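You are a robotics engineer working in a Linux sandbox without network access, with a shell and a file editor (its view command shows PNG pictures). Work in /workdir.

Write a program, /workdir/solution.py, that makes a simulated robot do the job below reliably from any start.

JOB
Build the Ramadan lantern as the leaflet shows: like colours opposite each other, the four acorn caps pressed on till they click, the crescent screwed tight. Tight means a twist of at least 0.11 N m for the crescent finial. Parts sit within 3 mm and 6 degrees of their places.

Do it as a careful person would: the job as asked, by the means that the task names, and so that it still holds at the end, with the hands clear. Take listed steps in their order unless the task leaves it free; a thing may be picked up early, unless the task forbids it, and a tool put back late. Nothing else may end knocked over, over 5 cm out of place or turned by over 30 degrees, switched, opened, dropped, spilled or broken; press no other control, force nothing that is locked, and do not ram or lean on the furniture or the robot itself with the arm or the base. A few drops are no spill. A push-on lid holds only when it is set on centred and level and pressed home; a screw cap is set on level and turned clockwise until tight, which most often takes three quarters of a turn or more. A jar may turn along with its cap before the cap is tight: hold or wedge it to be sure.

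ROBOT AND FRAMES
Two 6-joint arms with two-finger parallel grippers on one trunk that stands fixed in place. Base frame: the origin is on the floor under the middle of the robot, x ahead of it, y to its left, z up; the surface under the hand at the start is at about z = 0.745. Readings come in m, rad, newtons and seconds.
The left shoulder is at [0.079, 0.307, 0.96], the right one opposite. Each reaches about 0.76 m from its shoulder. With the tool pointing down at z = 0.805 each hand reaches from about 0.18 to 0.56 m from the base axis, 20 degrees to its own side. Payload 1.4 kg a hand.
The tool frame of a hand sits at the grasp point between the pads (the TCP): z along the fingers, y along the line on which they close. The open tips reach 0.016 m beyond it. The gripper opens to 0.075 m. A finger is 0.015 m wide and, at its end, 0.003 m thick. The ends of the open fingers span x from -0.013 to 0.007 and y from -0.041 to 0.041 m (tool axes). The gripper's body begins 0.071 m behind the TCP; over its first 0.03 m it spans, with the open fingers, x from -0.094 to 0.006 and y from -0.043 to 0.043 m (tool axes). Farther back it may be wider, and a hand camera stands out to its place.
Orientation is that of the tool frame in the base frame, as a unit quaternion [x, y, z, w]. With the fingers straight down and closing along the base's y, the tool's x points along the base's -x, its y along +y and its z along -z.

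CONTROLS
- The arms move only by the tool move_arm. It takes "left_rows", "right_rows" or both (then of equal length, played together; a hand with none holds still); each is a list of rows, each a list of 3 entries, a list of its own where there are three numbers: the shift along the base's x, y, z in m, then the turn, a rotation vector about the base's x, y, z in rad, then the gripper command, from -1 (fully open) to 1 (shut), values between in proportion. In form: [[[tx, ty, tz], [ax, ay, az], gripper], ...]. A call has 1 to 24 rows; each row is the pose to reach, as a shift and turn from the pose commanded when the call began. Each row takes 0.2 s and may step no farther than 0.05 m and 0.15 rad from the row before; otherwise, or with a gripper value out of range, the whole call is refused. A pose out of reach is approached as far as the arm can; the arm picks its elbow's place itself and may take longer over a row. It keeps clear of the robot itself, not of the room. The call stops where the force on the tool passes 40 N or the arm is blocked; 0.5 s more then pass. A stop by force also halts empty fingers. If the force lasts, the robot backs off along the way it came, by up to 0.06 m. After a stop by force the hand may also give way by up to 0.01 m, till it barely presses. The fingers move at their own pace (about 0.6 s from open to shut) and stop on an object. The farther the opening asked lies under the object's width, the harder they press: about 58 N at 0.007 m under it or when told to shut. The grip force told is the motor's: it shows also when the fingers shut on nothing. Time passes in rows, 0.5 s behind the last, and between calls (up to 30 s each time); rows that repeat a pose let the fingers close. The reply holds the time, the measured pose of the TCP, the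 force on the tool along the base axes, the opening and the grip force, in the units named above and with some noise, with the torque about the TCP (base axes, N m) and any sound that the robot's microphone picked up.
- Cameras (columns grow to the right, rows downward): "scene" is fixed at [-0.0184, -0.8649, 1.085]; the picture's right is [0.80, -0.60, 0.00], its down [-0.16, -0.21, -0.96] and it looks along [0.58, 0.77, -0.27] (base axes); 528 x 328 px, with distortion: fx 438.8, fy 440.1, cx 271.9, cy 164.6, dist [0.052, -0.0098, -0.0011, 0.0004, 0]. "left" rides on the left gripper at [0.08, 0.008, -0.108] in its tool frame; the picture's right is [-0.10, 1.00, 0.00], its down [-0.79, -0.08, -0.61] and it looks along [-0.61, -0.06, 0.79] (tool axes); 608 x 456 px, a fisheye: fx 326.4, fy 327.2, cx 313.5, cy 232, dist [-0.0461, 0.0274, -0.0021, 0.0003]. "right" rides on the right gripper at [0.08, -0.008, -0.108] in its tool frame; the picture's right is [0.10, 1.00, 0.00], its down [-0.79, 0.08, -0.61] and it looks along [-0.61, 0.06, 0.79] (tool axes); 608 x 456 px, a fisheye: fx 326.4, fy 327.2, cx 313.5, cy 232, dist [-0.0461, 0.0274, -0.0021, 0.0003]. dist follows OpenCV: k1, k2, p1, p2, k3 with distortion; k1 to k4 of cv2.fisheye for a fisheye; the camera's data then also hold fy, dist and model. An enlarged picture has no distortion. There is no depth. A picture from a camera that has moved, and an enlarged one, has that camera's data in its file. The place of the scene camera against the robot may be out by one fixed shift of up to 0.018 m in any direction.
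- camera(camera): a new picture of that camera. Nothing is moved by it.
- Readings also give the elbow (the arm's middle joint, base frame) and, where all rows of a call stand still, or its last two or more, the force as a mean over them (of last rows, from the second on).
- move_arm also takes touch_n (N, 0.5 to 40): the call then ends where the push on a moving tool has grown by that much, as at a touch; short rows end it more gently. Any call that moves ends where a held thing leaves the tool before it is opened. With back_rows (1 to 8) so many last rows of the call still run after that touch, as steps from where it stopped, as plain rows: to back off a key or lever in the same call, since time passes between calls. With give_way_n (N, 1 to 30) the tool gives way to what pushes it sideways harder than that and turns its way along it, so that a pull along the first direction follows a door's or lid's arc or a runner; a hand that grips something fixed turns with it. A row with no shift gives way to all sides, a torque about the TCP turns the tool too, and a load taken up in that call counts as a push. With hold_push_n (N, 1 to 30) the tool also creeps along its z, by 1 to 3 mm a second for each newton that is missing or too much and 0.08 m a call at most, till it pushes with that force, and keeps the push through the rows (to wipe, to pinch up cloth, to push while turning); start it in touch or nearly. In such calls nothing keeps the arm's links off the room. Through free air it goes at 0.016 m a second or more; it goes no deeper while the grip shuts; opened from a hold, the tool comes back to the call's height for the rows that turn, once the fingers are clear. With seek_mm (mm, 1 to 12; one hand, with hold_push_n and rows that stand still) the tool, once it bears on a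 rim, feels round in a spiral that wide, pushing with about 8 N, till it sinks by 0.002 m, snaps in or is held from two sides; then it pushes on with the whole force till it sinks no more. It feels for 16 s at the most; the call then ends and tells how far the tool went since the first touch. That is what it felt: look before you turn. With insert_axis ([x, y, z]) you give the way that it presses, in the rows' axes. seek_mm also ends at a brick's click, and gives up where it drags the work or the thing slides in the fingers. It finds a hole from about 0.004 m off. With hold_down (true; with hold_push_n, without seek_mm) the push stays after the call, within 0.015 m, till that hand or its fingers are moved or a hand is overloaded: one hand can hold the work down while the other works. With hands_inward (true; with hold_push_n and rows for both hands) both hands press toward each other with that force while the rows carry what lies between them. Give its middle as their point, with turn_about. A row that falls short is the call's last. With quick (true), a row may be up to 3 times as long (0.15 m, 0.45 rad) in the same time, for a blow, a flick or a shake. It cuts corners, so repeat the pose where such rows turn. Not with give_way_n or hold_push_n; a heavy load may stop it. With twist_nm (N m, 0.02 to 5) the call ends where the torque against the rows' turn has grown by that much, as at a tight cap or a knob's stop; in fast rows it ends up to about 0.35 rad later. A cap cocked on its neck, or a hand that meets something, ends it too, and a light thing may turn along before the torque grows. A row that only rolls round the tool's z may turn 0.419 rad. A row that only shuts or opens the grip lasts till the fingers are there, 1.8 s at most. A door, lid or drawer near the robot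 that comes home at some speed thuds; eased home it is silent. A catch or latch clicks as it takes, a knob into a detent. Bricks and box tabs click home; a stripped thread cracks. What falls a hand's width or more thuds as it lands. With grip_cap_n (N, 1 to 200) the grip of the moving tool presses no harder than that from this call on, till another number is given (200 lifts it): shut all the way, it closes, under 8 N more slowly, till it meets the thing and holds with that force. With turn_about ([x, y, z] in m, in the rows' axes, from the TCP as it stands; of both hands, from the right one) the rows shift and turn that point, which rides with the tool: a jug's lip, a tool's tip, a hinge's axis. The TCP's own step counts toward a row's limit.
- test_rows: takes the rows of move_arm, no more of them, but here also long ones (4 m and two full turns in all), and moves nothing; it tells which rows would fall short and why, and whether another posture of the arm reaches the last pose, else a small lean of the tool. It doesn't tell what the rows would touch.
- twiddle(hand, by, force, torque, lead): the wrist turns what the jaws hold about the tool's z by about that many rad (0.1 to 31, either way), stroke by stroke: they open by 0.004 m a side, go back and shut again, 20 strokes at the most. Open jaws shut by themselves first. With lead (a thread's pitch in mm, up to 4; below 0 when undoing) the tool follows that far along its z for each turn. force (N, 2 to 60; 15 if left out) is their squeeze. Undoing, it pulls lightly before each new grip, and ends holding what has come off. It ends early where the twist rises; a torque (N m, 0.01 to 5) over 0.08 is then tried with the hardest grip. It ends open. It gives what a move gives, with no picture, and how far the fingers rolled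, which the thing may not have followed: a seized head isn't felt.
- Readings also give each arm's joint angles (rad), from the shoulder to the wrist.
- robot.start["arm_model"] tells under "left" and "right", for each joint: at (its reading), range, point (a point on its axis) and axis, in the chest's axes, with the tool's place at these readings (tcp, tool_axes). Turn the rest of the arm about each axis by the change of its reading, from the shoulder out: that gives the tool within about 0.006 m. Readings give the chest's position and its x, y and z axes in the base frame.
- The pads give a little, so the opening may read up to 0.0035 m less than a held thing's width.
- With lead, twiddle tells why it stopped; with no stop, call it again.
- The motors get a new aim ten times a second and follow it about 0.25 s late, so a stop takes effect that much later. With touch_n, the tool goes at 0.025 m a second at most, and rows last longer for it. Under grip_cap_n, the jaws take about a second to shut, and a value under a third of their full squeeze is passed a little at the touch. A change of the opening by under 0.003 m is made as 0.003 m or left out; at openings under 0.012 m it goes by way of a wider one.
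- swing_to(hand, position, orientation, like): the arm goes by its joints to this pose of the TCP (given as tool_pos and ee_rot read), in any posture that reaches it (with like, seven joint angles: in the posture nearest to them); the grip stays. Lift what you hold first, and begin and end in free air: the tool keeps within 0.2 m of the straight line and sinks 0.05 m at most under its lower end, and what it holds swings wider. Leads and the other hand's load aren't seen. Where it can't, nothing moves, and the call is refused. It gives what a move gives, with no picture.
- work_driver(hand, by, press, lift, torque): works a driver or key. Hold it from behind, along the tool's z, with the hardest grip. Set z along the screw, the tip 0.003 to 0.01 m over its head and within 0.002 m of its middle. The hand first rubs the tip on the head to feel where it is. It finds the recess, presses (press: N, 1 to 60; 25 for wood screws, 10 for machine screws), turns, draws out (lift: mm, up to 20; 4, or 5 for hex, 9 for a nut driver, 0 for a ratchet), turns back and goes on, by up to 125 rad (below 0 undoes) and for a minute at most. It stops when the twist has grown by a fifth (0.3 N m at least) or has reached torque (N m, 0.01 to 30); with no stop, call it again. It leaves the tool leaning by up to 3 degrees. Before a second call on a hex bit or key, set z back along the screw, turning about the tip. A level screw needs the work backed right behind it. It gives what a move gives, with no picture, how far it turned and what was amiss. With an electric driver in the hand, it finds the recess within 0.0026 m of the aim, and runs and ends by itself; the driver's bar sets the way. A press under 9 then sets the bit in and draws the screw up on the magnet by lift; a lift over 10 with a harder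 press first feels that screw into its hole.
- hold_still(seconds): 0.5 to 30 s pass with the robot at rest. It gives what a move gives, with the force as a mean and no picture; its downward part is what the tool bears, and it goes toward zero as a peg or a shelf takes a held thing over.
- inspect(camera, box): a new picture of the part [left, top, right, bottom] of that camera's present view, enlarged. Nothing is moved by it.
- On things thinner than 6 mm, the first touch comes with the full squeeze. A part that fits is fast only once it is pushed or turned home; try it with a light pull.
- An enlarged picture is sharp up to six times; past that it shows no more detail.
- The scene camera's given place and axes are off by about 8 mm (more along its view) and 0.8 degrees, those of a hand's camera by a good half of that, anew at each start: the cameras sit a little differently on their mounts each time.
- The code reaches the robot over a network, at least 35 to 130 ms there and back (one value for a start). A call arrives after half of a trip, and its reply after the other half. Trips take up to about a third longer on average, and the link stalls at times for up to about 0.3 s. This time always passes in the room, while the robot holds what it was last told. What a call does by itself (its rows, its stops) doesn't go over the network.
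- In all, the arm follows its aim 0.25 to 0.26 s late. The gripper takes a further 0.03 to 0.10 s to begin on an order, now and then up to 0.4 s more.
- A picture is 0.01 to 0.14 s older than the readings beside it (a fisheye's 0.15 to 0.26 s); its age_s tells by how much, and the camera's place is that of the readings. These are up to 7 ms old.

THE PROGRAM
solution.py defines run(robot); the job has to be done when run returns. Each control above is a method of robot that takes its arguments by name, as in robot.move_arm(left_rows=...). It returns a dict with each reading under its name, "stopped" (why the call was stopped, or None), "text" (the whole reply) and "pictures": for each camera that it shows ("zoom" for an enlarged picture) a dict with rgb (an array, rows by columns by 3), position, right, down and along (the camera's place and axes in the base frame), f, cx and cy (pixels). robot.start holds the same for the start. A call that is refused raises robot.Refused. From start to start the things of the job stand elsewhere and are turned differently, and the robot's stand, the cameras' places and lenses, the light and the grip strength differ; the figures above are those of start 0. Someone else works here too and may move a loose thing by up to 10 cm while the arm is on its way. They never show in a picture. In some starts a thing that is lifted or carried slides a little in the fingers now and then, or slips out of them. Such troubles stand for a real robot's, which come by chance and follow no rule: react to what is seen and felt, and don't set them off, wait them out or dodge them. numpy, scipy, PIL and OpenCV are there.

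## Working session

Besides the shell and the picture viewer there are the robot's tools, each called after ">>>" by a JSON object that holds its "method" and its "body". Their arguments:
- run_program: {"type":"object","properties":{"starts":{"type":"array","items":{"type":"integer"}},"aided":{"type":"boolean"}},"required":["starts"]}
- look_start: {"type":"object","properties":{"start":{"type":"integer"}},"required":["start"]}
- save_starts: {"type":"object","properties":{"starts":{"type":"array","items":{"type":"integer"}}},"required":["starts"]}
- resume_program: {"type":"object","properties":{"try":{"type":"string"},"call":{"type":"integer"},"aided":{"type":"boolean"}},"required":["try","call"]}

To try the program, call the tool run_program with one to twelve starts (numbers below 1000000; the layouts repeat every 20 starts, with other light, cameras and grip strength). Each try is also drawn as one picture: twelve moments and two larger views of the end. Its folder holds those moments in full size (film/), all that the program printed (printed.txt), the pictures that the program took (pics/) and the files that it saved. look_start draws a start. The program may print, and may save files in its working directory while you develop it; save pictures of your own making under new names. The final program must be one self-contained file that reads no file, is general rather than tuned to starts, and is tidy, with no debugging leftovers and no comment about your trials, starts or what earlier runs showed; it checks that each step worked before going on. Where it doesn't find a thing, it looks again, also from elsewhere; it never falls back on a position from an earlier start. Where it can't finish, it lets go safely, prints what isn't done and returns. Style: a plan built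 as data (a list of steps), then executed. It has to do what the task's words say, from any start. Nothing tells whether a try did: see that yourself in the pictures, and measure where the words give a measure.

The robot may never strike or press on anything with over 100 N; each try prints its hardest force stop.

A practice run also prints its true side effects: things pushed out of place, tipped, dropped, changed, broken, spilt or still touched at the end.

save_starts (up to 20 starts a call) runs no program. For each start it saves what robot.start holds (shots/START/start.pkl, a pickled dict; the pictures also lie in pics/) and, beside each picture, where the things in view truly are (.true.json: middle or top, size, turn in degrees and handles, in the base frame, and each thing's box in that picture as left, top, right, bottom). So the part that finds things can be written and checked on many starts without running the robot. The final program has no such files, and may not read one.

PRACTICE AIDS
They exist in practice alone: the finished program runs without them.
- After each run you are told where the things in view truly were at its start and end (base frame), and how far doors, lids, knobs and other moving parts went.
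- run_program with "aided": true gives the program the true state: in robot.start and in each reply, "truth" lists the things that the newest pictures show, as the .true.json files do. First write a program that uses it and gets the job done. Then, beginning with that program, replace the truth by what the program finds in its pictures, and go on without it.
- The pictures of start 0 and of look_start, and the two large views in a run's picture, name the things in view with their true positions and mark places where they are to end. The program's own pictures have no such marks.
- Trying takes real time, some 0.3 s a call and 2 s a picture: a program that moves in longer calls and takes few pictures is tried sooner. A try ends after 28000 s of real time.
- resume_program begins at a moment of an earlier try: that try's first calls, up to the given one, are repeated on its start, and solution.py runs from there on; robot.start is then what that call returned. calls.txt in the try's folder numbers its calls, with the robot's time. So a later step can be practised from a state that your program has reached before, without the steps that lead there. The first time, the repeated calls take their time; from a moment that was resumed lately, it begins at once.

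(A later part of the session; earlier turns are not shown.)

```bash
cd /workdir && cat src/80_hands* src/85_build* src/90_plan*
```

```text
# ---------------------------------------------------------------------------- handling parts

PICK_HEIGHT = 44 * MM
HOVER = 4 * MM
LIGHT_PUSH = -1.2 * UP
FEELERS = ((0, 0), (2, 0), (-2, 0), (0, 1.7), (0, -1.7), (4, 0), (-4, 0))


class Handler(Bench):
    """Picks parts up, carries them and sets them down."""

    def __init__(self, robot):
        super().__init__(robot)
        self.grip = None         # how the held part was taken
        self.way_out = None      # while the hand is down among things: the height at which it is free again

    # choosing holds

    def holds(self, kind, poses, moves, without=(), among=None):
        """The best hold for each arm and grip on a part in one of these poses."""
        found = []
        for arm in self.arms:
            obstacles = self.obstacles(arm, without)
            found += [best_hold(arm, grip, poses, moves, obstacles) for grip in kind.grips
                      if among is None or any(hold.arm is arm and hold.grip is grip for hold in among)]
        return [hold for hold in found if hold]

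    def takes(self, thing, among=None):
        return self.holds(thing.kind, thing.kind.alike(thing.pose), lifts(PICK_HEIGHT), among=among)

    def free_spots(self, arm, thing):
        """Flat places with much room around them and within easy reach, best first."""
        places = np.mgrid[0.2:0.6:0.01, -0.55:0.55:0.01].reshape(2, -1).T
        radius = np.ptp(thing.kind.shape.corners, axis=0).max() / 2
        places = places[self.table.holds(places, radius + 0.04)]
        places = np.c_[places, self.table.floor(places)]
        flat = np.vstack([apply(pose, shape.skin) for shape, pose in self.fixtures])
        tall = np.vstack([apply(pose, shape.skin) for shape, pose in self.bodies(without=[thing])])
        edge, room = (cKDTree(points[:, :2]).query(places[:, :2])[0] - radius for points in (flat, tall))
        reach = np.linalg.norm(places[:, :2] - arm.model.stand[:2, 3], axis=1)
        merit = np.minimum(room, 0.09) + 0.3 * np.minimum(edge, 0.05) - 0.4 * np.abs(reach - 0.33)
        spots = []
        for index in sorted(np.flatnonzero((edge > 0.012) & (room > 0.02)), key=lambda index: -merit[index]):
            if len(spots) < 3 and all(np.linalg.norm(places[index] - spot) > 0.06 for spot in spots):
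                spots.append(places[index])
        return spots

    def plan_detour(self, thing, takes, gives):
        """The best way to set a thing down so that it can be taken for its goal, as (cost, take, put)."""
        kind, best = thing.kind, (np.inf, None, None)
        for spot in self.free_spots(min(takes, key=lambda hold: hold.cost).arm, thing):
            for rest in kind.rests:
                span = max(kind.period, 0.01) if rest[2, 2] > 0.99 else 2 * np.pi
                for yaw in np.arange(0, span, 30 * DEG):
                    poses = kind.alike(shift(*spot) @ turn(Z, yaw) @ rest)
                    onward = best_pair(self.holds(kind, poses, lifts(PICK_HEIGHT), [thing], gives), gives)[0]
                    if onward < best[0]:
                        cost, take, put = best_pair(takes, self.holds(kind, poses, lifts(PICK_HEIGHT), [thing], takes))
                        best = min(best, (cost + onward, take, put), key=lambda plan: plan[0])
            if best[1]:
                break
        return best

    # the hand's work

    def pick(self, thing, fit, take):
        """Takes a thing up. The fit is from a first look; a second one is taken from just above it."""
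        arm, kind = take.arm, thing.kind
        self.go(arm, shift(z=PICK_HEIGHT) @ take.tool, take.grip.opening)
        picture = arm.look(surroundings(kind.shape, thing.pose, 6 * MM))
        roots = np.linalg.cholesky(2 * fit.covariance + ARM_DRIFT), spread_about(shift(*thing.middle), thing.pose, (4, 4, 2), (3, 3, 6))
        fit = likeliest(picture, kind.shape, thing.pose, roots, self.bodies(without=[thing]), kind.colour)
        if fit.quality < GOOD_FIT:
            raise Lost(f"the {kind.name} has moved")
        tool = fit.pose @ inverse(thing.pose) @ take.tool
        thing.pose = fit.pose
        self.reach_down(arm, tool, 16 * MM)
        self.shut(arm, take.grip, kind)
        self.loose.remove(thing)
        self.held, self.grip = Thing(kind, inverse(take.grip.pose)), take.grip
        missed = difference(inverse(arm.tool) @ tool, np.eye(4))
        self.held.pose = nudged(np.eye(4), missed * [1, 0, 1, 0, 1, 0]) @ self.held.pose
        arm.weight, arm.weight_at = kind.weight, self.held.middle
        self.withdraw(arm)
        self.check_hold(arm)

    def reach_down(self, arm, tool, height):
        """Brings the open fingers straight down to a pose, having settled at that height over it."""
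        self.way_out = arm.aim[2, 3]
        arm.settle(shift(z=height) @ tool, 1.8 * MM)
        for _ in range(3):
            arm.glide(tool, 4 * MM)
            if np.linalg.norm(difference(arm.tool, tool)[:3]) < 1.8 * MM:
                break
        if np.linalg.norm(difference(arm.tool, tool)[:3]) > 3.5 * MM:
            raise Lost("something is in the fingers' way")

    def shut(self, arm, grip, kind):
        arm.set_gap(0, 2)
        if not -3.5 * MM < arm.width - grip.width < 2.5 * MM:
            raise Lost(f"the fingers missed the {kind.name}")

    def withdraw(self, arm):
        """Lifts the hand straight out from among the things."""
        if self.way_out is not None:
            arm.glide(shift(z=self.way_out - arm.aim[2, 3]) @ arm.aim, 7 * MM, 1)
        self.way_out = None

    def check_hold(self, arm):
        """Sees how the part sits in the fingers."""
        kind = self.held.kind
        if arm.width > self.grip.width - 3.5 * MM:
            picture = arm.look(surroundings(kind.shape, arm.tool @ self.held.pose, 8 * MM))
            guess, pads = picture.tool @ self.held.pose, picture.tool @ shift(z=self.grip.pad)
            roots = [spread_about(pads, guess, *sizes) for sizes in (((0.6, 0.4, 0.5), (0.4, 0.5, 0.4)), ((4, 0.7, 4), (1.5, 8, 1.5)))]
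            fit = likeliest(picture, kind.shape, guess, roots, self.bodies(), kind.colour)
            if fit.quality > GOOD_FIT:
                self.held.pose = inverse(picture.tool) @ fit.pose
                return
        raise Lost(f"the {kind.name} is not in the fingers as it should be")

    def bring(self, arm, poses, moves, height):
        """Carries the held part to that height over the easiest of its goal poses, and returns this pose."""
        grip = replace(self.grip, pose=inverse(self.held.pose))
        hold = best_hold(arm, grip, poses, moves, self.obstacles(arm), 3 * MM)
        if hold is None:
            raise Trouble(f"the {self.held.kind.name} cannot be set down as it is held")
        self.go(arm, shift(z=height) @ hold.tool)
        self.way_out = arm.aim[2, 3]
        self.check_hold(arm)
        return hold.pose

    def feel_down(self, arm, tool, rim, depth, tries=None):
        """Sets the held part lightly on a rim, that high over its seat, till it sinks by the depth.

        Where it does not, it is wiggled, then lifted and set on a little aside. Returns the seat that it has found.
        """
        angles = np.arange(1, 17) * np.pi / 4
        sizes = 4 * MM * np.minimum(1, np.minimum(np.arange(1, 17), np.arange(16)[::-1]) / 4)
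        across = unit(tool[:2, 1])
        for number, (ahead, aside) in enumerate(FEELERS[:tries]):
            place = shift(*(ahead * across[::-1] * [1, -1] + aside * across) * MM) @ tool
            if number:
                arm.glide(shift(z=rim + HOVER) @ place, 2 * MM, 6)
            goal = shift(z=rim - depth) @ place
            arm.glide(goal, 2 * MM, 5, LIGHT_PUSH)
            if arm.tool[2, 3] > goal[2, 3]:
                arm.shake_through(shift(sizes * np.cos(angles), sizes * np.sin(angles)) @ goal, 4)
            if arm.tool[2, 3] < goal[2, 3]:
                return place
        raise Trouble(f"the {self.held.kind.name} does not go in")

    def release(self, arm):
        """Lets the held part go where it is, and lifts the hand off."""
        width = 2 * np.abs(apply(self.held.pose, self.held.kind.shape.corners)[:, 1]).max()
        arm.weight = 0.0
        arm.glide(arm.tool, rest=3)
        arm.set_gap(max(width + 10 * MM, self.grip.opening) if width < 0.05 else self.grip.opening)
        self.held = None
        self.withdraw(arm)

    def put_down(self, arm, pose):
        """Sets the held part on the table, and returns it as a loose thing."""
        kind = self.held.kind
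        pose = self.bring(arm, kind.alike(pose), lifts(PICK_HEIGHT), PICK_HEIGHT)
        tool = pose @ inverse(self.held.pose)
        arm.settle(shift(z=8 * MM) @ tool)
        arm.glide(tool, 2 * MM, 5, LIGHT_PUSH)
        self.loose.append(Thing(kind, arm.tool @ self.held.pose))
        self.release(arm)
        return self.loose[-1]

    def fetch(self, kind, poses, moves):
        """Gets a part of that kind into a hand, held so that it can be brought to one of these poses."""
        things = [thing for thing in self.loose if thing.kind is kind]
        if not things:
            raise Lost(f"no {kind.name} is in view")
        gives = self.holds(kind, poses, moves)
        if not gives:
            raise Trouble(f"the place of the {kind.name} is out of reach")
        thing = min(things, key=lambda thing: best_pair(self.takes(thing, gives), gives)[0])
        for _ in range(3):
            fit = self.examine(self.nearest_arm(thing.middle), kind, thing.pose, self.bodies(without=[thing]))
            thing.pose = fit.pose
            takes = self.takes(thing)
            if not takes:
                raise Trouble(f"the {kind.name} cannot be got at")
            cost, take, put = best_pair(takes, gives)
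            detour = self.plan_detour(thing, takes, gives) if cost > 4 else (np.inf,)
            if cost < detour[0] + 0.5:
                return self.pick(thing, fit, take)
            if detour[0] == np.inf:
                break
            _, take, put = detour
            self.pick(thing, fit, take)
            thing = self.put_down(take.arm, put.pose)
        raise Trouble(f"the {kind.name} cannot be turned the right way")
# ---------------------------------------------------------------------------- building

ATTEMPTS = 6
EASY_REACH = 0.28
BASE_FRICTION = 7.0
BASE_TRAIL = 0.08


@dataclass
class Step:
    """One step of the plan. A part's seat is in the lantern's frame; the heights are in millimetres over the seat."""
    text: str
    action: object
    kind: Kind = None
    seat: np.ndarray = None
    entries: tuple = ()      # where the part has to find its way into or onto something
    clear: float = 0.0       # where it is clear of the lantern


def drawn(pose, pulls):
    """The base's pose(s) once its first rod has been shifted so, and how far askew it is pulled. It swings in behind the rod."""
    rod = apply(pose, np.array([ROD_OFFSET, ROD_OFFSET, 0]) * MM)
    askew = wrapped(yaw_of(pose) + np.pi / 4 - np.arctan2(pulls[..., 1], pulls[..., 0]))
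    left = 2 * np.arctan(np.tan(askew / 2) * np.exp(-np.linalg.norm(pulls, axis=-1) / BASE_TRAIL))
    return shift(pulls[..., 0], pulls[..., 1]) @ about(rod, turn(Z, left - askew)) @ pose, np.abs(askew)


class Builder(Handler):
    """Carries out the steps of the plan."""

    def look_over(self, step):
        self.get_bearings()

    # the base

    def plan_drag(self):
        """How to draw the base nearer to both shoulders, as (hold on a rod, the rod's shift); None if it is near enough."""
        ideal = np.array([SHOULDER_X + EASY_REACH, 0])
        obstacles = self.obstacles(self.arms[0], [BASE])
        least = min(obstacles.clearance(BASE.shape, self.lantern) - 1.5 * MM, 6 * MM)
        pulls = np.mgrid[-0.24:0.1:0.01, -0.16:0.17:0.01].reshape(2, -1).T
        options = []
        for pose in BASE.alike(self.lantern):
            takes = self.holds(BASE, pose[None], lifts(0.08))
            ends, askew = drawn(pose, pulls)
            misses = np.linalg.norm(ends[:, :2, 3] - ideal, axis=1) + 0.012 * askew
            useful = (misses < np.linalg.norm(pose[:2, 3] - ideal) - 0.02) & (askew < 1.5) & self.table.holds(ends[:, :3, 3], 0.09)
            options += [(miss, pull, takes) for miss, pull in zip(misses[useful], pulls[useful]) if takes]
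        for _, pull, takes in sorted(options, key=lambda option: option[0]):
            pose = takes[0].pose
            way = drawn(pose, np.linspace(pull, pull / 6, 6))[0]
            if obstacles.clearance(BASE.shape, way[0]) > 12 * MM and all(obstacles.clearance(BASE.shape, each) > least for each in way):
                take = best_pair(takes, self.holds(BASE, pose[None], shift(*pull) @ lifts(0.08), [BASE], takes))[1]
                if take:
                    return take, pull
        return None

    def slide_base(self, step):
        """Draws the base by one of its rods to where both hands reach all of it."""
        for _ in range(3):
            plan = self.plan_drag()
            if plan is None:
                return
            self.drag(*plan)

    def drag(self, take, pull):
        arm, before = take.arm, self.lantern
        self.go(arm, shift(z=0.08) @ take.tool, take.grip.opening)
        tool = self.sight_lantern(arm)[0] @ inverse(before) @ take.tool
        self.reach_down(arm, tool, 0.062)
        self.shut(arm, take.grip, BASE)
        force = BASE_FRICTION * unit([*pull, 0])
        arm.glide(tool, rest=0, push=force)
        arm.glide(shift(*pull) @ tool, 6 * MM, 3, force)
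        arm.relax()
        arm.set_gap(24 * MM)
        self.lantern = drawn(take.pose, (arm.tool - tool)[:2, 3])[0] @ inverse(take.pose) @ before
        self.withdraw(arm)
        self.lantern = levelled(self.examine(arm, BASE, self.lantern, self.bodies(without=[BASE])).pose, TABLE_Z)

    # the parts

    def line_up(self, step, moves, seats):
        """Fetches the part and brings it just over its first entry. Returns the tool's pose with the part seated."""
        poses = self.lantern @ seats
        if not self.held:
            self.fetch(step.kind, poses, moves)
        arm, before = self.active, self.lantern
        seat = inverse(before) @ self.bring(arm, poses, moves, step.clear * MM)
        for within in (2.5, 0.9):
            tool = self.sight_lantern(arm)[0] @ seat @ inverse(self.held.pose)
            if arm.aim[2, 3] - tool[2, 3] > (step.entries[0] + 40) * MM:
                arm.settle(shift(z=(step.clear - 12) * MM) @ tool, 2 * MM)
            arm.settle(shift(z=step.entries[0] * MM + HOVER) @ tool, within * MM)
            if within > 1:
                self.check_hold(arm)
        return tool

    def insert(self, step):
        """Puts a part into its seat from above."""
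        tool = self.line_up(step, lifts(step.clear * MM), step.kind.alike(step.seat))
        arm = self.active
        for entry in step.entries:
            if arm.aim[2, 3] - tool[2, 3] > (entry + 8) * MM:
                arm.glide(shift(z=(entry + 2) * MM) @ tool, 5 * MM, 2)
            tool = self.feel_down(arm, tool, entry * MM, min(3.5, entry / 2) * MM, None if entry == step.entries[0] else 1)
        if step.entries[-1] > 6:
            arm.glide(shift(z=2 * MM) @ tool, 5 * MM, 0, LIGHT_PUSH)
            self.feel_down(arm, tool, 4 * MM, 1.5 * MM, 1)
        self.loose.append(Thing(step.kind, arm.tool @ self.held.pose))
        self.release(arm)
        self.check_seat(arm, step, self.loose[-1])

    def check_seat(self, arm, step, thing):
        """Makes sure that a part which has been let go sits in its seat."""
        lantern, picture = self.sight_lantern(arm)
        seat = min(lantern @ step.kind.alike(step.seat), key=lambda pose: np.abs(pose - thing.pose).sum())
        roots = spread(0.5, 0.5, 0.4, 1), spread(1.5, 4, 2, 3)
        fit = likeliest(picture, step.kind.shape, seat, roots, self.bodies(without=[thing]), step.kind.colour)
        thing.pose = fit.pose
        off = difference(fit.pose, seat)
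        if fit.quality < GOOD_FIT or np.linalg.norm(off[:2]) > 3 * MM or off[2] > 2.5 * MM:
            raise Lost(f"the {step.kind.name} does not sit in its place")
        self.loose.remove(thing)
        self.built.append(Thing(step.kind, step.seat))
# ---------------------------------------------------------------------------- the plan

def seat(x, y, z, yaw=0):
    return shift(x * MM, y * MM, z * MM) @ turn(Z, yaw * DEG)


CORNERS = square(ROD_OFFSET)
SIDES = ((RED_PANE, ROD_OFFSET, 0, 90), (RED_PANE, -ROD_OFFSET, 0, 90), (GREEN_PANE, 0, -ROD_OFFSET, 0), (GREEN_PANE, 0, ROD_OFFSET, 0))

PLAN = [
    Step("look over the table", Builder.look_over),
    Step("draw the base within reach", Builder.slide_base),
    Step("set the candle holder into the base", Builder.insert, HOLDER, seat(0, 0, 11.5), (5.5,), 128),
    Step("stand the candle in the holder", Builder.insert, CANDLE, seat(0, 0, 14.5), (15,), 125),
    *[Step(f"slide pillar {number} over its rod", Builder.insert, PILLAR, seat(x, y, 11.5), (107.5, 5.5), 128)
      for number, (x, y) in enumerate(CORNERS, 1)],
    *[Step(f"slide a {kind.name} into the grooves", Builder.insert, kind, seat(x, y, 17, yaw), (89.5,), 122)
      for kind, x, y, yaw in SIDES],
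    Step("lay the top plate over the rods", Builder.insert, TOP, seat(0, 0, 106.5), (12.5,), 36),
]
```

```bash
cd /workdir && cat dev/harness.py dev/fresh.py dev/res.py dev/dry.py dev/lg build.py; cat /tmp/h1.py
```

```text
"""dev harness: logs, overlays, state pickles for resume"""
import sys; sys.path.insert(0,'/workdir/dev')
from dv import *
import core, os, traceback
LOG=None;NOW=[0.0];CALLS=[]
def log(*a):
    global LOG
    if LOG is None: LOG=open('log.txt','a')
    print('%6.1f'%NOW[0],*a,file=LOG,flush=True)
class Rec:
    def __init__(s,r): s._r=r;s.start=r.start;s.Refused=r.Refused;NOW[0]=r.start.get('t',0)
    def __getattr__(s,n):
        f=getattr(s._r,n)
        def g(**k):
            try: r=f(**k)
            except s.Refused as e: log('REFUSED',n,e);raise
            NOW[0]=r.get('t',NOW[0]);NC[0]+=1
            std=('stopped','text','t','pictures','arm_model','truth','chest position','chest axes')
            ex={a:b for a,b in r.items() if a not in std and not a.startswith(('left_','right_')) and 'joints allow' not in a}
            if n not in('camera','inspect') and (r.get('stopped') or ex): log('  !',n,r.get('stopped'),ex)
            return r
        return g
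def mmdeg(d): return np.round(np.r_[d[:3]*1e3,np.degrees(d[3:])],1).tolist()
NF=[0];FITS=[]
_fit=core.fit_shape
def name_of(shape):
    for k in (BASE,)+LARGEST_FIRST:
        if k.shape is shape or (len(k.shape.creases)==len(shape.creases) and len(k.shape.blocks)==len(shape.blocks)): return k.name.split()[-1]
    return 'lantern'
def note_fit(who,f,picture,shape,guess,others,extra=''):
    d=difference(f.pose,guess)
    if who=='check_hold': T=inverse(picture.tool);d=difference(T@f.pose,T@guess)
    log('   fit%03d'%NF[0],who,name_of(shape),'q%.2f n%d s%.1f'%(f.quality,f.count,f.surprise),mmdeg(d),extra)
    os.makedirs('fits',exist_ok=True)
    cv2.imwrite('fits/%03d.jpg'%NF[0],label(draw(picture,[(shape,f.pose)],others=others),'%d %s %s %.2f'%(NF[0],who,name_of(shape),f.quality))[...,::-1])
def fit_logged(picture,shape,guess,root,others=(),colour=None,tries=3):
    f=_fit(picture,shape,guess,root,others,colour,tries);FITS.append((f,picture,shape,guess,others));del FITS[:-14]
    return f
core.fit_shape=fit_logged
_lk=core.likeliest
def lk(picture,shape,guess,roots,others=(),colour=None):
    f=_lk(picture,shape,guess,roots,others,colour);who=sys._getframe(1).f_code.co_name;NF[0]+=1
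    near,far=FITS[-2][0],FITS[-1][0]
    note_fit(who,f,picture,shape,guess,others,('FAR near%.2f'%near.quality) if f is far else 'far%+.2f'%(far.quality-near.quality))
    keep(who,picture,shape,guess,roots,others,colour)
    return f
core.likeliest=lk
def keep(who,p,*rest):
    os.makedirs('fits',exist_ok=True)
    P(open('fits/%03d.pkl'%NF[0],'wb')).dump((who,NC[0],{k:v for k,v in p.shot.items() if k!='rgb'},p.tool,p.camera,p.wood,p.gripper)+rest)
def load_fit(run,n):
    who,nc,shot,tool,camera,wood,gripper,*rest=load_state(f'/workdir/runs/{run}/fits/{n:03d}.pkl',None)
    p=Picture.__new__(Picture);p.shot,p.tool,p.camera,p.wood,p.gripper=shot,tool,camera,wood,gripper
    for f in glob.glob(f'/workdir/runs/{run}/pics/*.json'):
        j=json.load(open(f))
        if np.allclose(j.get('position',[9]*3),shot['position'],atol=2e-4) and abs(j['cx']-shot['cx'])<.2 and abs(j['f']-shot['f'])<.2: p.rgb=cv2.imread(f[:-5]+'.png')[...,::-1].copy();break
    return (who,p,*rest)
_ex=Bench.examine
def ex(s,arm,kind,pose,others):
    del FITS[:]
    try: return _ex(s,arm,kind,pose,others)
    finally:
        if FITS: f,p,sh,g,o=max(FITS,key=lambda e:e[0].merit());NF[0]+=1;note_fit('examine',f,p,sh,pose,o);keep('examine',p,kind,pose,o)
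Bench.examine=ex
NC=[0]
_play=Arm.play
def play(s,commands,**o):
    r=_play(s,commands,**o);R=s.reply
    CALLS.append((NOW[0],s.name,s.command,s.joints,s.lag,R[s.name+'_ft_force'],R[s.name+'_moment'],s.width))
    who=[sys._getframe(i).f_code.co_name for i in (1,2,3,4,5)]
    if 'travel' not in who:
        w=[x for x in who if x not in('shake_through','glide','follow')][0]
        sw=strain_for(s.joints,UP,s.weight_at);wt=s.weight-(sw@(s.joints-s.goal+s.lag-USUAL_LAG))/(sw@sw)
        log('     %-11s n%-2d off'%(w,len(commands)),mmdeg(difference(s.tool,s.aim)),'z %.1f'%(s.tool[2,3]*1e3-745),'F',R[s.name+'_ft_force'],'w %.1f'%(s.width*1e3),'W %.2f'%wt if s.weight and w=='settle' else '')
    return r
Arm.play=play
def wrap(cls,name,fmt):
    f=getattr(cls,name)
    def g(s,*a,**k):
        log(' >',name,fmt(s,*a,**k));return f(s,*a,**k)
    setattr(cls,name,g)
def tl(T): return 'tilt %.0f head %.0f'%(np.degrees(np.arctan2(-T[2,0],-T[2,2])),np.degrees(np.arctan2(-T[0,1],T[1,1])))
wrap(Handler,'pick',lambda s,th,fit,take:f'{th.kind.name} {take.arm.name} at {th.middle} {tl(take.tool)} cost {take.cost:.2f}')
wrap(Handler,'put_down',lambda s,arm,p:f'{p[:3,3]}')
wrap(Builder,'drag',lambda s,t,p:f'{t.arm.name} {t.pose[:2,3]} {np.degrees(yaw_of(t.pose)):.0f} -> {drawn(t.pose,p)[0][:2,3]} {np.degrees(yaw_of(drawn(t.pose,p)[0])):.0f}')
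_ts=Bench.take_stock;NS=[0]
def ts(s,survey):
    NS[0]+=1;P(open('survey%d.pkl'%NS[0],'wb')).dump(([(p.shot,p.joints,p.strain,p.wood,p.tool,p.camera) for p in survey.pictures],s.lantern,s.built))
    _ts(s,survey);log(' stock',s.lantern[:2,3],[(t.kind.name.split()[-1],*np.round(t.middle[:2]*1e3).astype(int).tolist())+(('lying',) if t.pose[2,2]<.9 and t.kind not in (CAP,CRESCENT) else ()) for t in s.loose])
Bench.take_stock=ts
KINDS={k.name:k for k in (BASE,LEAFLET)+LARGEST_FIRST}
class P(pickle.Pickler):
    def persistent_id(s,o):
        if isinstance(o,Rec): return ('robot',)
        if isinstance(o,Kind): return ('kind',o.name)
        if isinstance(o,Shape):
            for n,k in KINDS.items():
                if k.shape is o: return ('shape',n)
def load_state(f,robot):
    class U(pickle.Unpickler):
        def persistent_load(s,p): return robot if p[0]=='robot' else KINDS[p[1]] if p[0]=='kind' else KINDS[p[1]].shape
    b=U(open(f,'rb')).load()
    fresh=Builder.__new__(Builder)
    return b
def dev_run(robot,resume=None,until=99,strict=True,hook=None):
    robot=Rec(robot);first=0
    if resume:
        b=load_state('/workdir/runs/'+resume,robot);first=int(resume[-6:-4])
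        for a in b.arms: a.note(robot.start)
    else: b=Builder(robot)
    if hook: hook(b)
    try:
        for i,step in list(enumerate(PLAN))[first:until]:
            P(open('state%02d.pkl'%i,'wb')).dump(b);log('STEP',i,step.text);t0=time.process_time()
            if strict: step.action(b,step)
            else: b.carry_out(step)
        i+=1;P(open('state%02d.pkl'%i,'wb')).dump(b);log('STEP',i,'end');print('done')
    except Trouble as e:
        log('TROUBLE',e);print('step',i,step.text,':',e)
    finally: pickle.dump(CALLS,open('calls.pkl','wb'))
    return b
"""fresh.py UNTIL [loose]"""
import sys,subprocess
subprocess.run(['python3','/workdir/build.py'])
open('/workdir/solution.py','w').write(f"import sys; sys.path.insert(0,'/workdir/dev')\nfrom harness import *\ndef run(robot): dev_run(robot,until={sys.argv[1]},strict={len(sys.argv)<3})\n")
"""res.py RUN STEP [UNTIL] [loose] -> writes solution.py that resumes, prints call no."""
import sys,subprocess
run,step=sys.argv[1],int(sys.argv[2]);until=int(sys.argv[3]) if len(sys.argv)>3 else 99
subprocess.run(['python3','/workdir/build.py'])
open('/workdir/solution.py','w').write(f"import sys; sys.path.insert(0,'/workdir/dev')\nfrom harness import *\ndef run(robot): dev_run(robot,resume='{run}/state{step:02d}.pkl',until={until},strict={len(sys.argv)<5})\n")
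subprocess.run(['python3','/workdir/dev/at.py',run,str(step)])
"""dry.py RUN... : runs the plan from state01 on an ideal robot with ideal sight (planning logic only)"""
import sys; sys.path.insert(0,'/workdir/dev')
import harness
from harness import *
import core,os
os.makedirs('/tmp/dry',exist_ok=True);os.chdir('/tmp/dry')
B=[None]
def play(s,commands,**o):
    b=B[0];s.command=commands[-1];s.joints=s.goal.copy();s.heard+=' click';NOW[0]+=.2*len(commands)+.6
    if s.push[2]<-.5 and s.push[2]>-3: s.joints=s.model.joints(shift(z=-.0015)@s.aim)
    s.width=s.gap if s.gap>0 else s.held_width
    if o.get('twist_nm'): return 'twist'
Arm.play=play
Arm.take_command=lambda s:None
def look(s,points=None): return Picture(s.lens,s.model,s.joints,s.command-s.joints,s.width)
Arm.look=look
rng=np.random.default_rng(0)
def fit(picture,shape,guess,root,others=(),colour=None,tries=3):
    who=sys._getframe(1).f_code.co_name;q=.8
    if who=='examine' and np.abs(guess-sys._getframe(1).f_locals['pose']).max()>1e-6: q=.3
    return Fit(guess,q,spread(.3,.3,.2,.2)**2,100)
core.fit_shape=fit;core.likeliest=harness._lk;Bench.examine=harness._ex
_shut=Handler.shut
def shut(s,arm,grip,kind): arm.held_width=grip.width;_shut(s,arm,grip,kind)
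Handler.shut=shut
V=len(sys.argv)==2
def lg(*a):
    if V and str(a[0]).startswith(' >'): print(*a)
harness.log=lg
for run in sys.argv[1:]:
    b=load_state(f'/workdir/runs/{run}/state01.pkl',None);B[0]=b;out=[];t00=time.time();NOW[0]=0
    for i,step in list(enumerate(PLAN))[1:]:
        t0=time.time()
        try: step.action(b,step)
        except Trouble as e:
            out.append(f'{i}:{e}');b.held=None;b.way_out=None
            if step.seat is not None and step.action.__name__!='press':
                b.built.append(Thing(step.kind,step.seat))
                for t in b.loose:
                    if t.kind is step.kind: b.loose.remove(t);break
        if V: print(i,step.text,'%.1fs'%(time.time()-t0),'%.0f'%NOW[0])
    print(run,b.lantern[:2,3],'cpu %.0f sim %.0f'%(time.time()-t00,NOW[0]),out,flush=True)
#!/bin/bash
# lg RUN [grep -v pattern] : compact log
cut -c1-400 /workdir/runs/$1/log.txt | sed 's/  */ /g; s/, /,/g; s/\.0\([],]\)/\1/g; s/ F \[[^]]*\]//' | grep -Ev "${2:-settle|set_gap|withdraw}"
import glob,sys
text='\n\n'.join(open(f).read().rstrip('\n')+'\n' for f in sorted(glob.glob('/workdir/src/*.py')))
open('/workdir/dev/core.py','w').write(text)
if sys.argv[1:]==['final']: open('/workdir/solution.py','w').write(text)
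import sys; sys.path.insert(0,'/workdir/dev')
from dv import *
K={k.name:k for k in LARGEST_FIRST};D=pickle.load(open('/tmp/close.pkl','rb'));rng=np.random.default_rng(0)
def err(k,P,T):
    d=np.linalg.norm(k.middle(P)-k.middle(T))*1e3;a=np.degrees(np.arccos(np.clip(P[:3,2]@T[:3,2],-1,1)))
    y=abs(np.degrees(wrapped(yaw_of(inverse(T)@P),k.period))) if k.period else 0
    return d,max(a,y)
R={}
t0=time.time();n=0
for name,pose,T,pics,oth in [d for d in D if d[0] in sys.argv[1:]]:
    k=K[name];oth=[(K[m].shape,q) for m,q in oth]
    for p in pics:
        q0=fit_once(p,k.shape,T,T,spread(.5,.5,.5,.5),oth,None,(0,0),None).quality
        if q0<.5: continue
        for i in range(4):
            mid=k.middle(T);e=np.r_[rng.normal(size=3)*[.004,.004,.0005],0,0,rng.normal()*.15]
            g=shift(*e[:3])@shift(*mid)@turn(Z,e[5])@shift(*-mid)@T
            for col in (k.colour,):
                f=fit_shape(p,k.shape,g,spread(6,.7,.4,12),oth,colour=col,tries=4);d,a=err(k,f.pose,T);n+=1
                R.setdefault((name,col is not None),[]).append((d,a,f.quality))
for key,v in sorted(R.items()):
    v=np.array(v);ok=(v[:,0]<2)&(v[:,1]<3);print(key,len(v),'ok %.2f'%ok.mean(),'med',np.median(v[ok,:2],0),'q ok',np.percentile(v[ok,2],[0,50]),'q bad',np.percentile(v[~ok,2],[50,100]) if (~ok).any() else '',np.round(v[~ok],1).tolist())
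print((time.time()-t0)/n)
```

```bash
cd /workdir && export OMP_NUM_THREADS=1 OPENBLAS_NUM_THREADS=1 && python3 dev/fresh.py 13 && cat solution.py
```

```text
import sys; sys.path.insert(0,'/workdir/dev')
from harness import *
def run(robot): dev_run(robot,until=13,strict=True)
```

>>> {"method": "run_program", "body": {"starts": [0,11,14,5]}}

```text
start 0: the program ran to its end; ended at 54 s after 37 calls; force stops 0; side effects: none; picture: runs/022_start0/film.png
truly, at the start (base frame, m): brass lantern base middle [0.446, -0.078, 0.805], turned -113.0 degrees; grooved pillar middle [0.349, 0.107, 0.797], turned -90.0 degrees; grooved pillar middle [0.413, 0.107, 0.797], turned -90.0 degrees; grooved pillar middle [0.477, 0.107, 0.797], turned -90.0 degrees; grooved pillar middle [0.541, 0.107, 0.797], turned -90.0 degrees; red glass pane middle [0.385, 0.307, 0.794], turned -90.0 degrees; green glass pane middle [0.385, 0.202, 0.794], turned -90.0 degrees; green glass pane middle [0.505, 0.307, 0.794], turned -90.0 degrees; red glass pane middle [0.505, 0.202, 0.794], turned -90.0 degrees; candle holder middle [0.436, -0.394, 0.759], turned 167.0 degrees; battery candle middle [0.374, -0.35, 0.781], turned 69.0 degrees; lantern top plate middle [0.487, -0.303, 0.758], turned -90.0 degrees; lantern dome middle [0.541, -0.486, 0.786], turned -128.0 degrees; acorn cap middle [0.313, -0.367, 0.757], turned 33.0 degrees; acorn cap middle [0.354, -0.397, 0.757], turned 136.0 degrees; acorn cap middle [0.611, -0.35, 0.752], turned 13.0 degrees
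truly, at the end (base frame, m): brass lantern base middle [0.446, -0.078, 0.805], turned -113.0 degrees; grooved pillar middle [0.349, 0.107, 0.797], turned -90.0 degrees; grooved pillar middle [0.413, 0.107, 0.797], turned -90.0 degrees; grooved pillar middle [0.477, 0.107, 0.797], turned -90.0 degrees; grooved pillar middle [0.541, 0.107, 0.797], turned -90.0 degrees; red glass pane middle [0.385, 0.307, 0.794], turned -90.0 degrees; green glass pane middle [0.385, 0.202, 0.794], turned -90.0 degrees; green glass pane middle [0.505, 0.307, 0.794], turned -90.0 degrees; red glass pane middle [0.505, 0.202, 0.794], turned -90.0 degrees; candle holder middle [0.436, -0.394, 0.759], turned 167.0 degrees; battery candle middle [0.374, -0.35, 0.781], turned 69.0 degrees; lantern top plate middle [0.487, -0.303, 0.758], turned -90.0 degrees; lantern dome middle [0.541, -0.486, 0.786], turned -128.0 degrees; acorn cap middle [0.313, -0.367, 0.757], turned 33.0 degrees; acorn cap middle [0.354, -0.397, 0.757], turned 136.0 degrees; acorn cap middle [0.611, -0.35, 0.752], turned 13.0 degrees
step 0 look over the table : the left arm's views of the base do not agree

start 11: the program ran to its end; ended at 246 s after 130 calls; force stops 0; side effects: none; picture: runs/022_start11/film.png
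truly, at the start (base frame, m): brass lantern base middle [0.503, 0.124, 0.805], turned -68.0 degrees; grooved pillar middle [0.4, 0.305, 0.797], turned -88.0 degrees; grooved pillar middle [0.464, 0.307, 0.797], turned -88.0 degrees; grooved pillar middle [0.528, 0.308, 0.797], turned -88.0 degrees; grooved pillar middle [0.592, 0.31, 0.797], turned -88.0 degrees; red glass pane middle [0.43, 0.506, 0.794], turned -88.0 degrees; green glass pane middle [0.433, 0.401, 0.794], turned -88.0 degrees; green glass pane middle [0.55, 0.509, 0.794], turned -88.0 degrees; red glass pane middle [0.553, 0.404, 0.794], turned -88.0 degrees; candle holder middle [0.397, -0.045, 0.759], turned 26.0 degrees; battery candle middle [0.46, -0.101, 0.781], turned 15.0 degrees; lantern top plate middle [0.559, -0.075, 0.758], turned -4.0 degrees; lantern dome middle [0.603, -0.251, 0.786], turned 30.0 degrees; acorn cap middle [0.445, -0.303, 0.757], turned 20.0 degrees; acorn cap middle [0.489, -0.24, 0.757], turned 117.0 degrees; acorn cap middle [0.398, -0.18, 0.757], turned -11.0 degrees
truly, at the end (base frame, m): brass lantern base middle [0.366, 0.086, 0.805], turned -42.0 degrees; grooved pillar middle [0.4, 0.305, 0.797], turned -88.0 degrees; grooved pillar middle [0.464, 0.307, 0.797], turned -88.0 degrees; grooved pillar middle [0.528, 0.308, 0.797], turned -88.0 degrees; grooved pillar middle [0.592, 0.31, 0.797], turned -88.0 degrees; red glass pane middle [0.43, 0.506, 0.794], turned -88.0 degrees; green glass pane middle [0.433, 0.401, 0.794], turned -88.0 degrees; green glass pane middle [0.55, 0.509, 0.794], turned -88.0 degrees; red glass pane middle [0.553, 0.404, 0.794], turned -88.0 degrees; candle holder middle [0.365, 0.086, 0.766], turned 11.0 degrees;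 battery candle middle [0.46, -0.101, 0.781], turned 15.0 degrees; lantern top plate middle [0.559, -0.075, 0.758], turned -4.0 degrees; lantern dome middle [0.603, -0.251, 0.786], turned 30.0 degrees; acorn cap middle [0.445, -0.303, 0.757], turned 20.0 degrees; acorn cap middle [0.489, -0.24, 0.757], turned 117.0 degrees; acorn cap middle [0.398, -0.18, 0.757], turned -11.0 degrees
step 3 stand the candle in the holder : there is no place to look at the candle from

start 14: the program ran to its end; ended at 762 s after 353 calls; force stops 0; side effects: fanous pane1 is still touched; picture: runs/022_start14/film.png
truly, at the start (base frame, m): brass lantern base middle [0.424, 0.096, 0.805], turned -91.0 degrees; grooved pillar middle [0.299, 0.257, 0.797], turned -90.0 degrees; grooved pillar middle [0.363, 0.257, 0.797], turned -90.0 degrees; grooved pillar middle [0.427, 0.257, 0.797], turned -90.0 degrees; grooved pillar middle [0.491, 0.257, 0.797], turned -90.0 degrees; red glass pane middle [0.335, 0.457, 0.794], turned -90.0 degrees; green glass pane middle [0.335, 0.352, 0.794], turned -90.0 degrees; green glass pane middle [0.455, 0.457, 0.794], turned -90.0 degrees; red glass pane middle [0.455, 0.352, 0.794], turned -90.0 degrees; candle holder middle [0.342, -0.119, 0.759], turned 35.0 degrees; battery candle middle [0.337, -0.184, 0.781], turned -53.0 degrees; lantern top plate middle [0.45, -0.114, 0.758], turned 178.0 degrees; lantern dome middle [0.46, -0.248, 0.786], turned -88.0 degrees; acorn cap middle [0.399, -0.234, 0.757], turned 44.0 degrees; acorn cap middle [0.414, -0.309, 0.757], turned -107.0 degrees; acorn cap middle [0.561, -0.329, 0.752], turned 1.0 degrees
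truly, at the end (base frame, m): brass lantern base middle [0.367, 0.042, 0.805], turned -89.0 degrees; grooved pillar middle [0.326, 0.081, 0.804], turned 1.0 degrees; grooved pillar middle [0.406, 0.083, 0.804], turned -87.0 degrees; grooved pillar middle [0.328, 0.001, 0.804], turned -178.0 degrees; grooved pillar middle [0.408, 0.003, 0.804], turned -89.0 degrees; red glass pane middle [0.419, 0.066, 0.806], turned 94.0 degrees; green glass pane middle [0.355, 0.002, 0.905], turned 179.0 degrees; green glass pane middle [0.455, 0.457, 0.794], turned -90.0 degrees; red glass pane middle [0.327, 0.041, 0.806], turned 91.0 degrees; candle holder middle [0.366, 0.041, 0.766], turned 90.0 degrees; battery candle middle [0.366, 0.041, 0.791], turned 42.0 degrees; lantern top plate middle [0.45, -0.114, 0.758], turned 178.0 degrees; lantern dome middle [0.46, -0.248, 0.786], turned -88.0 degrees; acorn cap middle [0.4, -0.236, 0.757], turned -46.0 degrees; acorn cap middle [0.416, -0.31, 0.757], turned -20.0 degrees; acorn cap middle [0.561, -0.329, 0.752], turned 1.0 degrees
step 10 slide a green pane into the grooves : the green pane does not go in

start 5: the program ran to its end; ended at 186 s after 103 calls; force stops 0; side effects: none; picture: runs/022_start5/film.png
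truly, at the start (base frame, m): brass lantern base middle [0.454, -0.094, 0.805], turned -100.0 degrees; grooved pillar middle [0.357, 0.119, 0.797], turned -91.0 degrees; grooved pillar middle [0.421, 0.118, 0.797], turned -91.0 degrees; grooved pillar middle [0.485, 0.117, 0.797], turned -91.0 degrees; grooved pillar middle [0.549, 0.116, 0.797], turned -91.0 degrees; red glass pane middle [0.397, 0.318, 0.794], turned -91.0 degrees; green glass pane middle [0.395, 0.213, 0.794], turned -91.0 degrees; green glass pane middle [0.517, 0.316, 0.794], turned -91.0 degrees; red glass pane middle [0.515, 0.211, 0.794], turned -91.0 degrees; candle holder middle [0.351, -0.267, 0.759], turned -86.0 degrees; battery candle middle [0.382, -0.351, 0.781], turned -41.0 degrees; lantern top plate middle [0.487, -0.287, 0.758], turned -86.0 degrees; lantern dome middle [0.516, -0.4, 0.786], turned -86.0 degrees; acorn cap middle [0.437, -0.368, 0.757], turned 127.0 degrees; acorn cap middle [0.385, -0.414, 0.757], turned -155.0 degrees; acorn cap middle [0.331, -0.472, 0.757], turned 11.0 degrees
truly, at the end (base frame, m): brass lantern base middle [0.393, -0.037, 0.805], turned -65.0 degrees; grooved pillar middle [0.357, 0.119, 0.797], turned -91.0 degrees; grooved pillar middle [0.421, 0.118, 0.797], turned -91.0 degrees; grooved pillar middle [0.485, 0.117, 0.797], turned -91.0 degrees; grooved pillar middle [0.549, 0.116, 0.797], turned -91.0 degrees; red glass pane middle [0.397, 0.318, 0.794], turned -91.0 degrees; green glass pane middle [0.395, 0.213, 0.794], turned -91.0 degrees; green glass pane middle [0.517, 0.316, 0.794], turned -91.0 degrees; red glass pane middle [0.515, 0.211, 0.794], turned -91.0 degrees; candle holder middle [0.351, -0.267, 0.759], turned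 -86.0 degrees; battery candle middle [0.382, -0.351, 0.781], turned -41.0 degrees; lantern top plate middle [0.487, -0.287, 0.758], turned -86.0 degrees; lantern dome middle [0.516, -0.4, 0.786], turned -86.0 degrees; acorn cap middle [0.437, -0.368, 0.757], turned 127.0 degrees; acorn cap middle [0.385, -0.414, 0.757], turned -155.0 degrees; acorn cap middle [0.331, -0.472, 0.757], turned 11.0 degrees
step 1 draw the base within reach : the right arm was stopped: stopped in row 22 (right hand): the held thing left the tool; the commanded pose is now the measured one
```

```bash
cd /workdir; dev/lg 022_start0; echo; dev/lg 022_start5 xxxx | tail -20; echo; dev/lg 022_start11 | tail -12
```

```text
 0.0 STEP 0 look over the table
 53.6 TROUBLE the left arm's views of the base do not agree

 0.0 STEP 0 look over the table
 155.0 stock [ 0.46 -0.094] [('plate',494,-287),('dome',523,-401),('pane',523,213),('pane',401,317),('pane',401,213),('pane',523,317),('pillar',555,117),('pillar',491,117),('pillar',427,119),('pillar',363,119),('holder',355,-267),('candle',389,-355),('crescent',395,-503),('cap',391,-415),('cap',337,-475),('cap',441,-371),('cap',573,-455)]
 155.0 STEP 1 draw the base within reach
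 155.0 > drag right [ 0.46 -0.094] 80 -> [ 0.355 -0.018] 103
 166.8 fit001 sight_lantern base q0.81 n452 s2.9 [-0.2,3,0.1,0.2,-0,0.1] far+0.01
 170.3 settle n12 off [0.3,-1.4,2.6,0.2,0.1,-0.2] z 141.9 w 18.4 
 172.9 settle n10 off [1,-0.6,0.7,-0.1,-0.2,-0.1] z 140.0 w 18.4 
 178.3 reach_down n24 off [0.2,-0.4,-0.7,0.1,0.2,0] z 76.5 w 18.4 
 179.5 set_gap n2 off [0.2,-0.6,-0.7,0,0.2,-0] z 76.5 w 4.7 
 181.3 drag n6 off [-2.4,0.2,-0.3,0.1,0.5,0.2] z 77.0 w 4.7 
 186.5 ! move_arm stopped in row 22 (right hand): the held thing left the tool; the commanded pose is now the measured one {'stopped in row 22 (right hand)': 'the held thing left the tool; the commanded pose is now the measured one'}
 186.5 drag n27 off [0,0,0,0,0,0] z 71.8 w 0.0 
 186.5 TROUBLE the right arm was stopped: stopped in row 22 (right hand): the held thing left the tool; the commanded pose is now the measured one

 209.6 reach_down n12 off [0.4,-1.1,-0.9,0.1,0,-0] z 30.1 w 52.5 
 213.6 fit005 check_hold holder q0.78 n145 s2.6 [-0.1,0,-1.2,0.5,0,-0.2] far+0.00
 215.9 fit006 check_hold holder q0.83 n145 s0.7 [0.2,-0,-0.3,0.1,0.1,-0] far+0.00
 215.9 fit007 sight_lantern base q0.75 n530 s2.0 [1.9,0.5,0.4,-0,-0,0.1] far+0.00
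 224.6 fit008 check_hold holder q0.76 n123 s0.4 [0.1,0.1,-0.1,-0.1,-0.1,0] far+0.01
 224.6 fit009 sight_lantern base q0.71 n457 s3.0 [-1.9,-0.9,0.9,-0,0.1,-0.3] far+0.01
 235.5 feel_down n10 off [0.4,2.3,-1.6,0.1,0.3,0.2] z 36.5 w 38.7 
 237.1 release n5 off [0,-1,0.1,0,0,-0.1] z 36.5 w 38.7 
 242.8 fit010 sight_lantern base q0.75 n523 s0.9 [0.5,0.4,-0.1,-0,0.1,0.2] far+0.00
 242.8 fit011 check_seat holder q0.71 n120 s1.5 [-0.6,-0.1,-0.2,-0.1,-0.2,0] far+0.02
 242.8 STEP 3 stand the candle in the holder
 246.1 TROUBLE there is no place to look at the candle from
```

```bash
cd /workdir && dev/lg 022_start14 | awk '/STEP 7/{f=1} f' 
```

```text
 484.5 STEP 7 slide pillar 4 over its rod
 488.9 fit048 examine pillar q0.77 n351 s2.3 [-0.2,-0,0.4,0.1,-0.3,54.8] 
 488.9 > pick pillar left at [0.491 0.261 0.798] tilt 20 head -1 cost 0.58
 491.9 fit049 pick pillar q0.72 n351 s1.0 [-0.5,0.1,0,-0,0.1,0.5] far+0.00
 498.6 reach_down n12 off [-0,-1.1,0.6,0.2,0.1,-0.1] z 91.8 w 28.6 
 502.2 fit050 check_hold pillar q0.79 n314 s2.2 [-0.1,0.1,-0.7,0,0.2,-0.5] far+0.01
 505.3 fit051 check_hold pillar q0.83 n320 s0.5 [0,0,0.1,-0.1,0,-0.1] far-0.00
 505.3 fit052 sight_lantern lantern q0.63 n676 s2.2 [1.5,-1.3,0.5,-0.1,0.1,0.1] far+0.00
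 509.7 fit053 check_hold pillar q0.80 n323 s0.2 [0,0,0,-0.1,-0,-0.1] far-0.00
 509.7 fit054 sight_lantern lantern q0.63 n657 s1.3 [-0.4,-0.1,0.4,-0.1,0.1,-0] far+0.01
 518.9 feel_down n10 off [0.8,0.9,-3,0.2,0.1,0.3] z 198.4 w 15.7 
 524.1 insert n23 off [1.2,1,1.6,-0,-0,0.2] z 106.4 w 15.7 
 526.5 feel_down n9 off [1.2,1.5,-2,0.3,0.1,0.3] z 98.1 w 15.7 
 528.1 release n5 off [0.1,0,-0.5,-0.2,0.1,0] z 97.6 w 15.7 
 534.0 fit055 sight_lantern lantern q0.64 n531 s1.9 [1,0.6,0.6,-0.1,0,0.1] far+0.00
 534.0 fit056 check_seat pillar q0.80 n302 s0.8 [-0,0.3,-0.2,0,-0.1,-0.2] far-0.00
 534.0 STEP 8 slide a red pane into the grooves
 538.6 fit057 examine pane q0.63 n211 s2.9 [1.8,3.3,1.9,0.3,0.2,-0] 
 538.6 > pick red pane left at [0.335 0.462 0.796] tilt 20 head 90 cost 0.53
 542.6 fit058 pick pane q0.60 n207 s1.9 [0.1,0.7,-0,0,-0.4,-0.3] far+0.02
 551.8 reach_down n12 off [-0.9,0.2,-0.9,-0.1,0.2,0.1] z 86.6 w 17.6 
 555.4 fit059 check_hold pane q0.82 n196 s4.3 [-6.4,-2.5,6.6,1.7,-6.1,3.6] FAR near0.64
 562.6 fit060 check_hold pane q0.82 n191 s1.3 [-5.5,-0.6,3.5,0.1,-2.1,0.2] FAR near0.73
 562.6 fit061 sight_lantern lantern q0.65 n1532 s1.5 [-0.9,0.7,0.3,0,0.1,-0.1] far+0.00
 567.3 fit062 check_hold pane q0.82 n58 s0.9 [-2.6,0,3.7,0.1,-2.5,-0.3] FAR near0.76
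 567.3 fit063 sight_lantern lantern q0.63 n1521 s1.3 [-0.1,-0.7,0.3,-0,0.1,-0.2] far+0.00
 579.3 feel_down n10 off [-0,0.1,-0.9,0.1,0.1,-0.2] z 192.4 w 2.2 
 583.5 insert n18 off [8.6,0.8,-2.1,0.1,-1.9,-0.2] z 107.2 w 2.2 
 585.5 feel_down n7 off [8.8,0.8,-1,-0,-1.6,-0.2] z 108.8 w 2.2 
 587.3 release n6 off [1.5,0.7,-1.9,-0.1,0.1,0.1] z 106.9 w 2.2 
 592.8 fit064 sight_lantern lantern q0.67 n1649 s1.2 [0.7,0,0.3,-0,0.1,0.2] far+0.00
 592.8 fit065 check_seat pane q0.47 n150 s1.6 [-1.7,0,1.2,-0.2,0.2,-3.3] FAR near0.40
 592.8 STEP 9 slide a red pane into the grooves
 597.3 fit066 examine pane q0.67 n211 s2.7 [-5.1,1.3,1.6,0.5,0,-0.3] 
 597.3 > pick red pane left at [0.454 0.356 0.796] tilt 10 head 90 cost 0.54
 603.2 fit067 pick pane q0.64 n207 s1.6 [0.6,0.7,0.4,-0,-0.3,0.1] far-0.00
 609.8 reach_down n12 off [0,1,0.1,0,-0.1,0.3] z 88.0 w 18.2 
 613.4 fit068 check_hold pane q0.64 n151 s3.0 [-0.4,1.7,-0.3,-0.7,0.3,-0.2] far+0.02
 620.4 fit069 check_hold pane q0.54 n150 s1.4 [-0.4,-0.7,0.1,0.5,-0.2,0.1] far+0.03
 620.4 fit070 sight_lantern lantern q0.64 n1675 s1.9 [-1.5,-0.6,0.1,-0.1,0.2,-0.2] far+0.00
 625.5 fit071 check_hold pane q0.59 n150 s0.7 [-0.2,-0.2,0.2,0.1,-0.2,0.1] far+0.02
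 625.5 fit072 sight_lantern lantern q0.64 n1618 s1.6 [0.4,0.9,-0,-0.1,0.2,0.1] far+0.00
 635.1 feel_down n10 off [-0,0,-2.4,0.2,0.2,0.1] z 181.6 w 2.2 
 639.3 insert n18 off [-1.1,0.4,-1.6,0.1,-0.2,-0.1] z 98.4 w 2.2 
 641.3 feel_down n7 off [-0.7,-0.6,-1.3,0.1,-0.1,-0.2] z 99.2 w 2.2 
 642.9 release n5 off [-0.2,-0.5,-0.7,0.2,-0.2,-0.1] z 98.5 w 2.2 
 648.6 fit073 sight_lantern lantern q0.64 n1676 s1.3 [0.2,-0.3,0.1,-0.1,0.2,-0.1] far+0.00
 648.6 fit074 check_seat pane q0.55 n154 s0.9 [0.2,-0.1,-0,0.2,0.2,0.1] far+0.02
 648.6 STEP 10 slide a green pane into the grooves
 654.0 fit075 examine pane q0.63 n211 s2.1 [-0.3,1.6,1.3,0.4,0,-0.1] 
 654.0 > pick green pane left at [0.335 0.356 0.795] tilt 20 head 90 cost 0.54
 658.1 fit076 pick pane q0.53 n207 s1.4 [0.4,0.4,-0,-0,-0.3,-0.2] far-0.05
 664.7 reach_down n12 off [1,-0.8,0.2,0.2,-0.1,0] z 87.2 w 18.2 
 668.2 fit077 check_hold pane q0.64 n138 s2.7 [-20.3,-0.2,4.1,0.2,-10.5,-1.6] FAR near0.55
 672.2 fit078 check_hold pane q0.59 n137 s0.7 [-0.1,-0,-0.1,0.1,0.1,-0.1] far+0.01
 672.2 fit079 sight_lantern lantern q0.63 n1651 s1.3 [1.2,0.5,0.2,-0.1,0.1,0.2] far-0.00
 682.5 fit080 check_hold pane q0.58 n136 s1.0 [-0.4,0.1,0.2,-0,-0.4,-0.2] far+0.03
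 682.5 fit081 sight_lantern lantern q0.64 n1649 s0.9 [-0.5,-0.5,0.2,-0.1,0,-0.1] far-0.00
 694.7 feel_down n10 off [1.8,0.2,11.4,-1.1,-0.8,0.2] z 195.3 w 2.2 
 699.5 feel_down n21 off [1.7,-0,11.4,-1.2,-0.8,-0.2] z 195.2 w 2.2 
 702.3 feel_down n11 off [0.3,-0.8,3.6,-0.4,-0.5,0.2] z 195.0 w 2.2 
 704.9 feel_down n10 off [0.4,0.4,11,-1,-0.7,0.1] z 194.9 w 2.2 
 709.7 feel_down n21 off [1.5,0.4,11.3,-1.1,-0.7,0.2] z 195.2 w 2.2 
 712.7 feel_down n12 off [4.3,0,3.8,-0.4,-0.9,0.1] z 195.2 w 2.2 
 715.4 feel_down n10 off [3.3,0.4,11.5,-0.9,-1.2,-0] z 195.3 w 2.2 
 720.2 feel_down n21 off [3.9,0.5,11.5,-0.9,-1.1,0.1] z 195.4 w 2.2 
 723.0 feel_down n11 off [1.8,-1.8,3.7,-0.6,-0.7,0.1] z 195.1 w 2.2 
 725.6 feel_down n10 off [2.3,-0.5,11.4,-1.4,-0.8,0.2] z 195.3 w 2.2 
 730.4 feel_down n21 off [2.1,-1,11.2,-1.2,-0.9,-0.1] z 195.1 w 2.2 
 733.5 feel_down n12 off [3.1,1.5,3.6,-0.3,-0.6,0.2] z 195.0 w 2.2 
 736.1 feel_down n10 off [2.5,1.9,11.2,-0.8,-1,0.2] z 195.1 w 2.2 
 740.9 feel_down n21 off [2.9,1.4,11.4,-0.8,-1,0.2] z 195.3 w 2.2 
 743.9 feel_down n12 off [0.2,-0.2,2.9,-0.3,-0.1,-0.1] z 194.3 w 2.2 
 746.5 feel_down n10 off [0.1,0.5,10.7,-0.9,-0.4,-0.1] z 194.6 w 2.2 
 751.3 feel_down n21 off [1.4,0.7,10.6,-1,-0.5,0.3] z 194.5 w 2.2 
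 754.5 feel_down n13 off [6,0.5,3.8,-0.4,-1.2,0.4] z 195.2 w 2.2 
 757.1 feel_down n10 off [5.8,1.1,11.7,-0.9,-1.6,0.3] z 195.6 w 2.2 
 761.9 feel_down n21 off [5.6,0.9,11.4,-1.1,-1.6,0.3] z 195.3 w 2.2 
 761.9 TROUBLE the green pane does not go in
```

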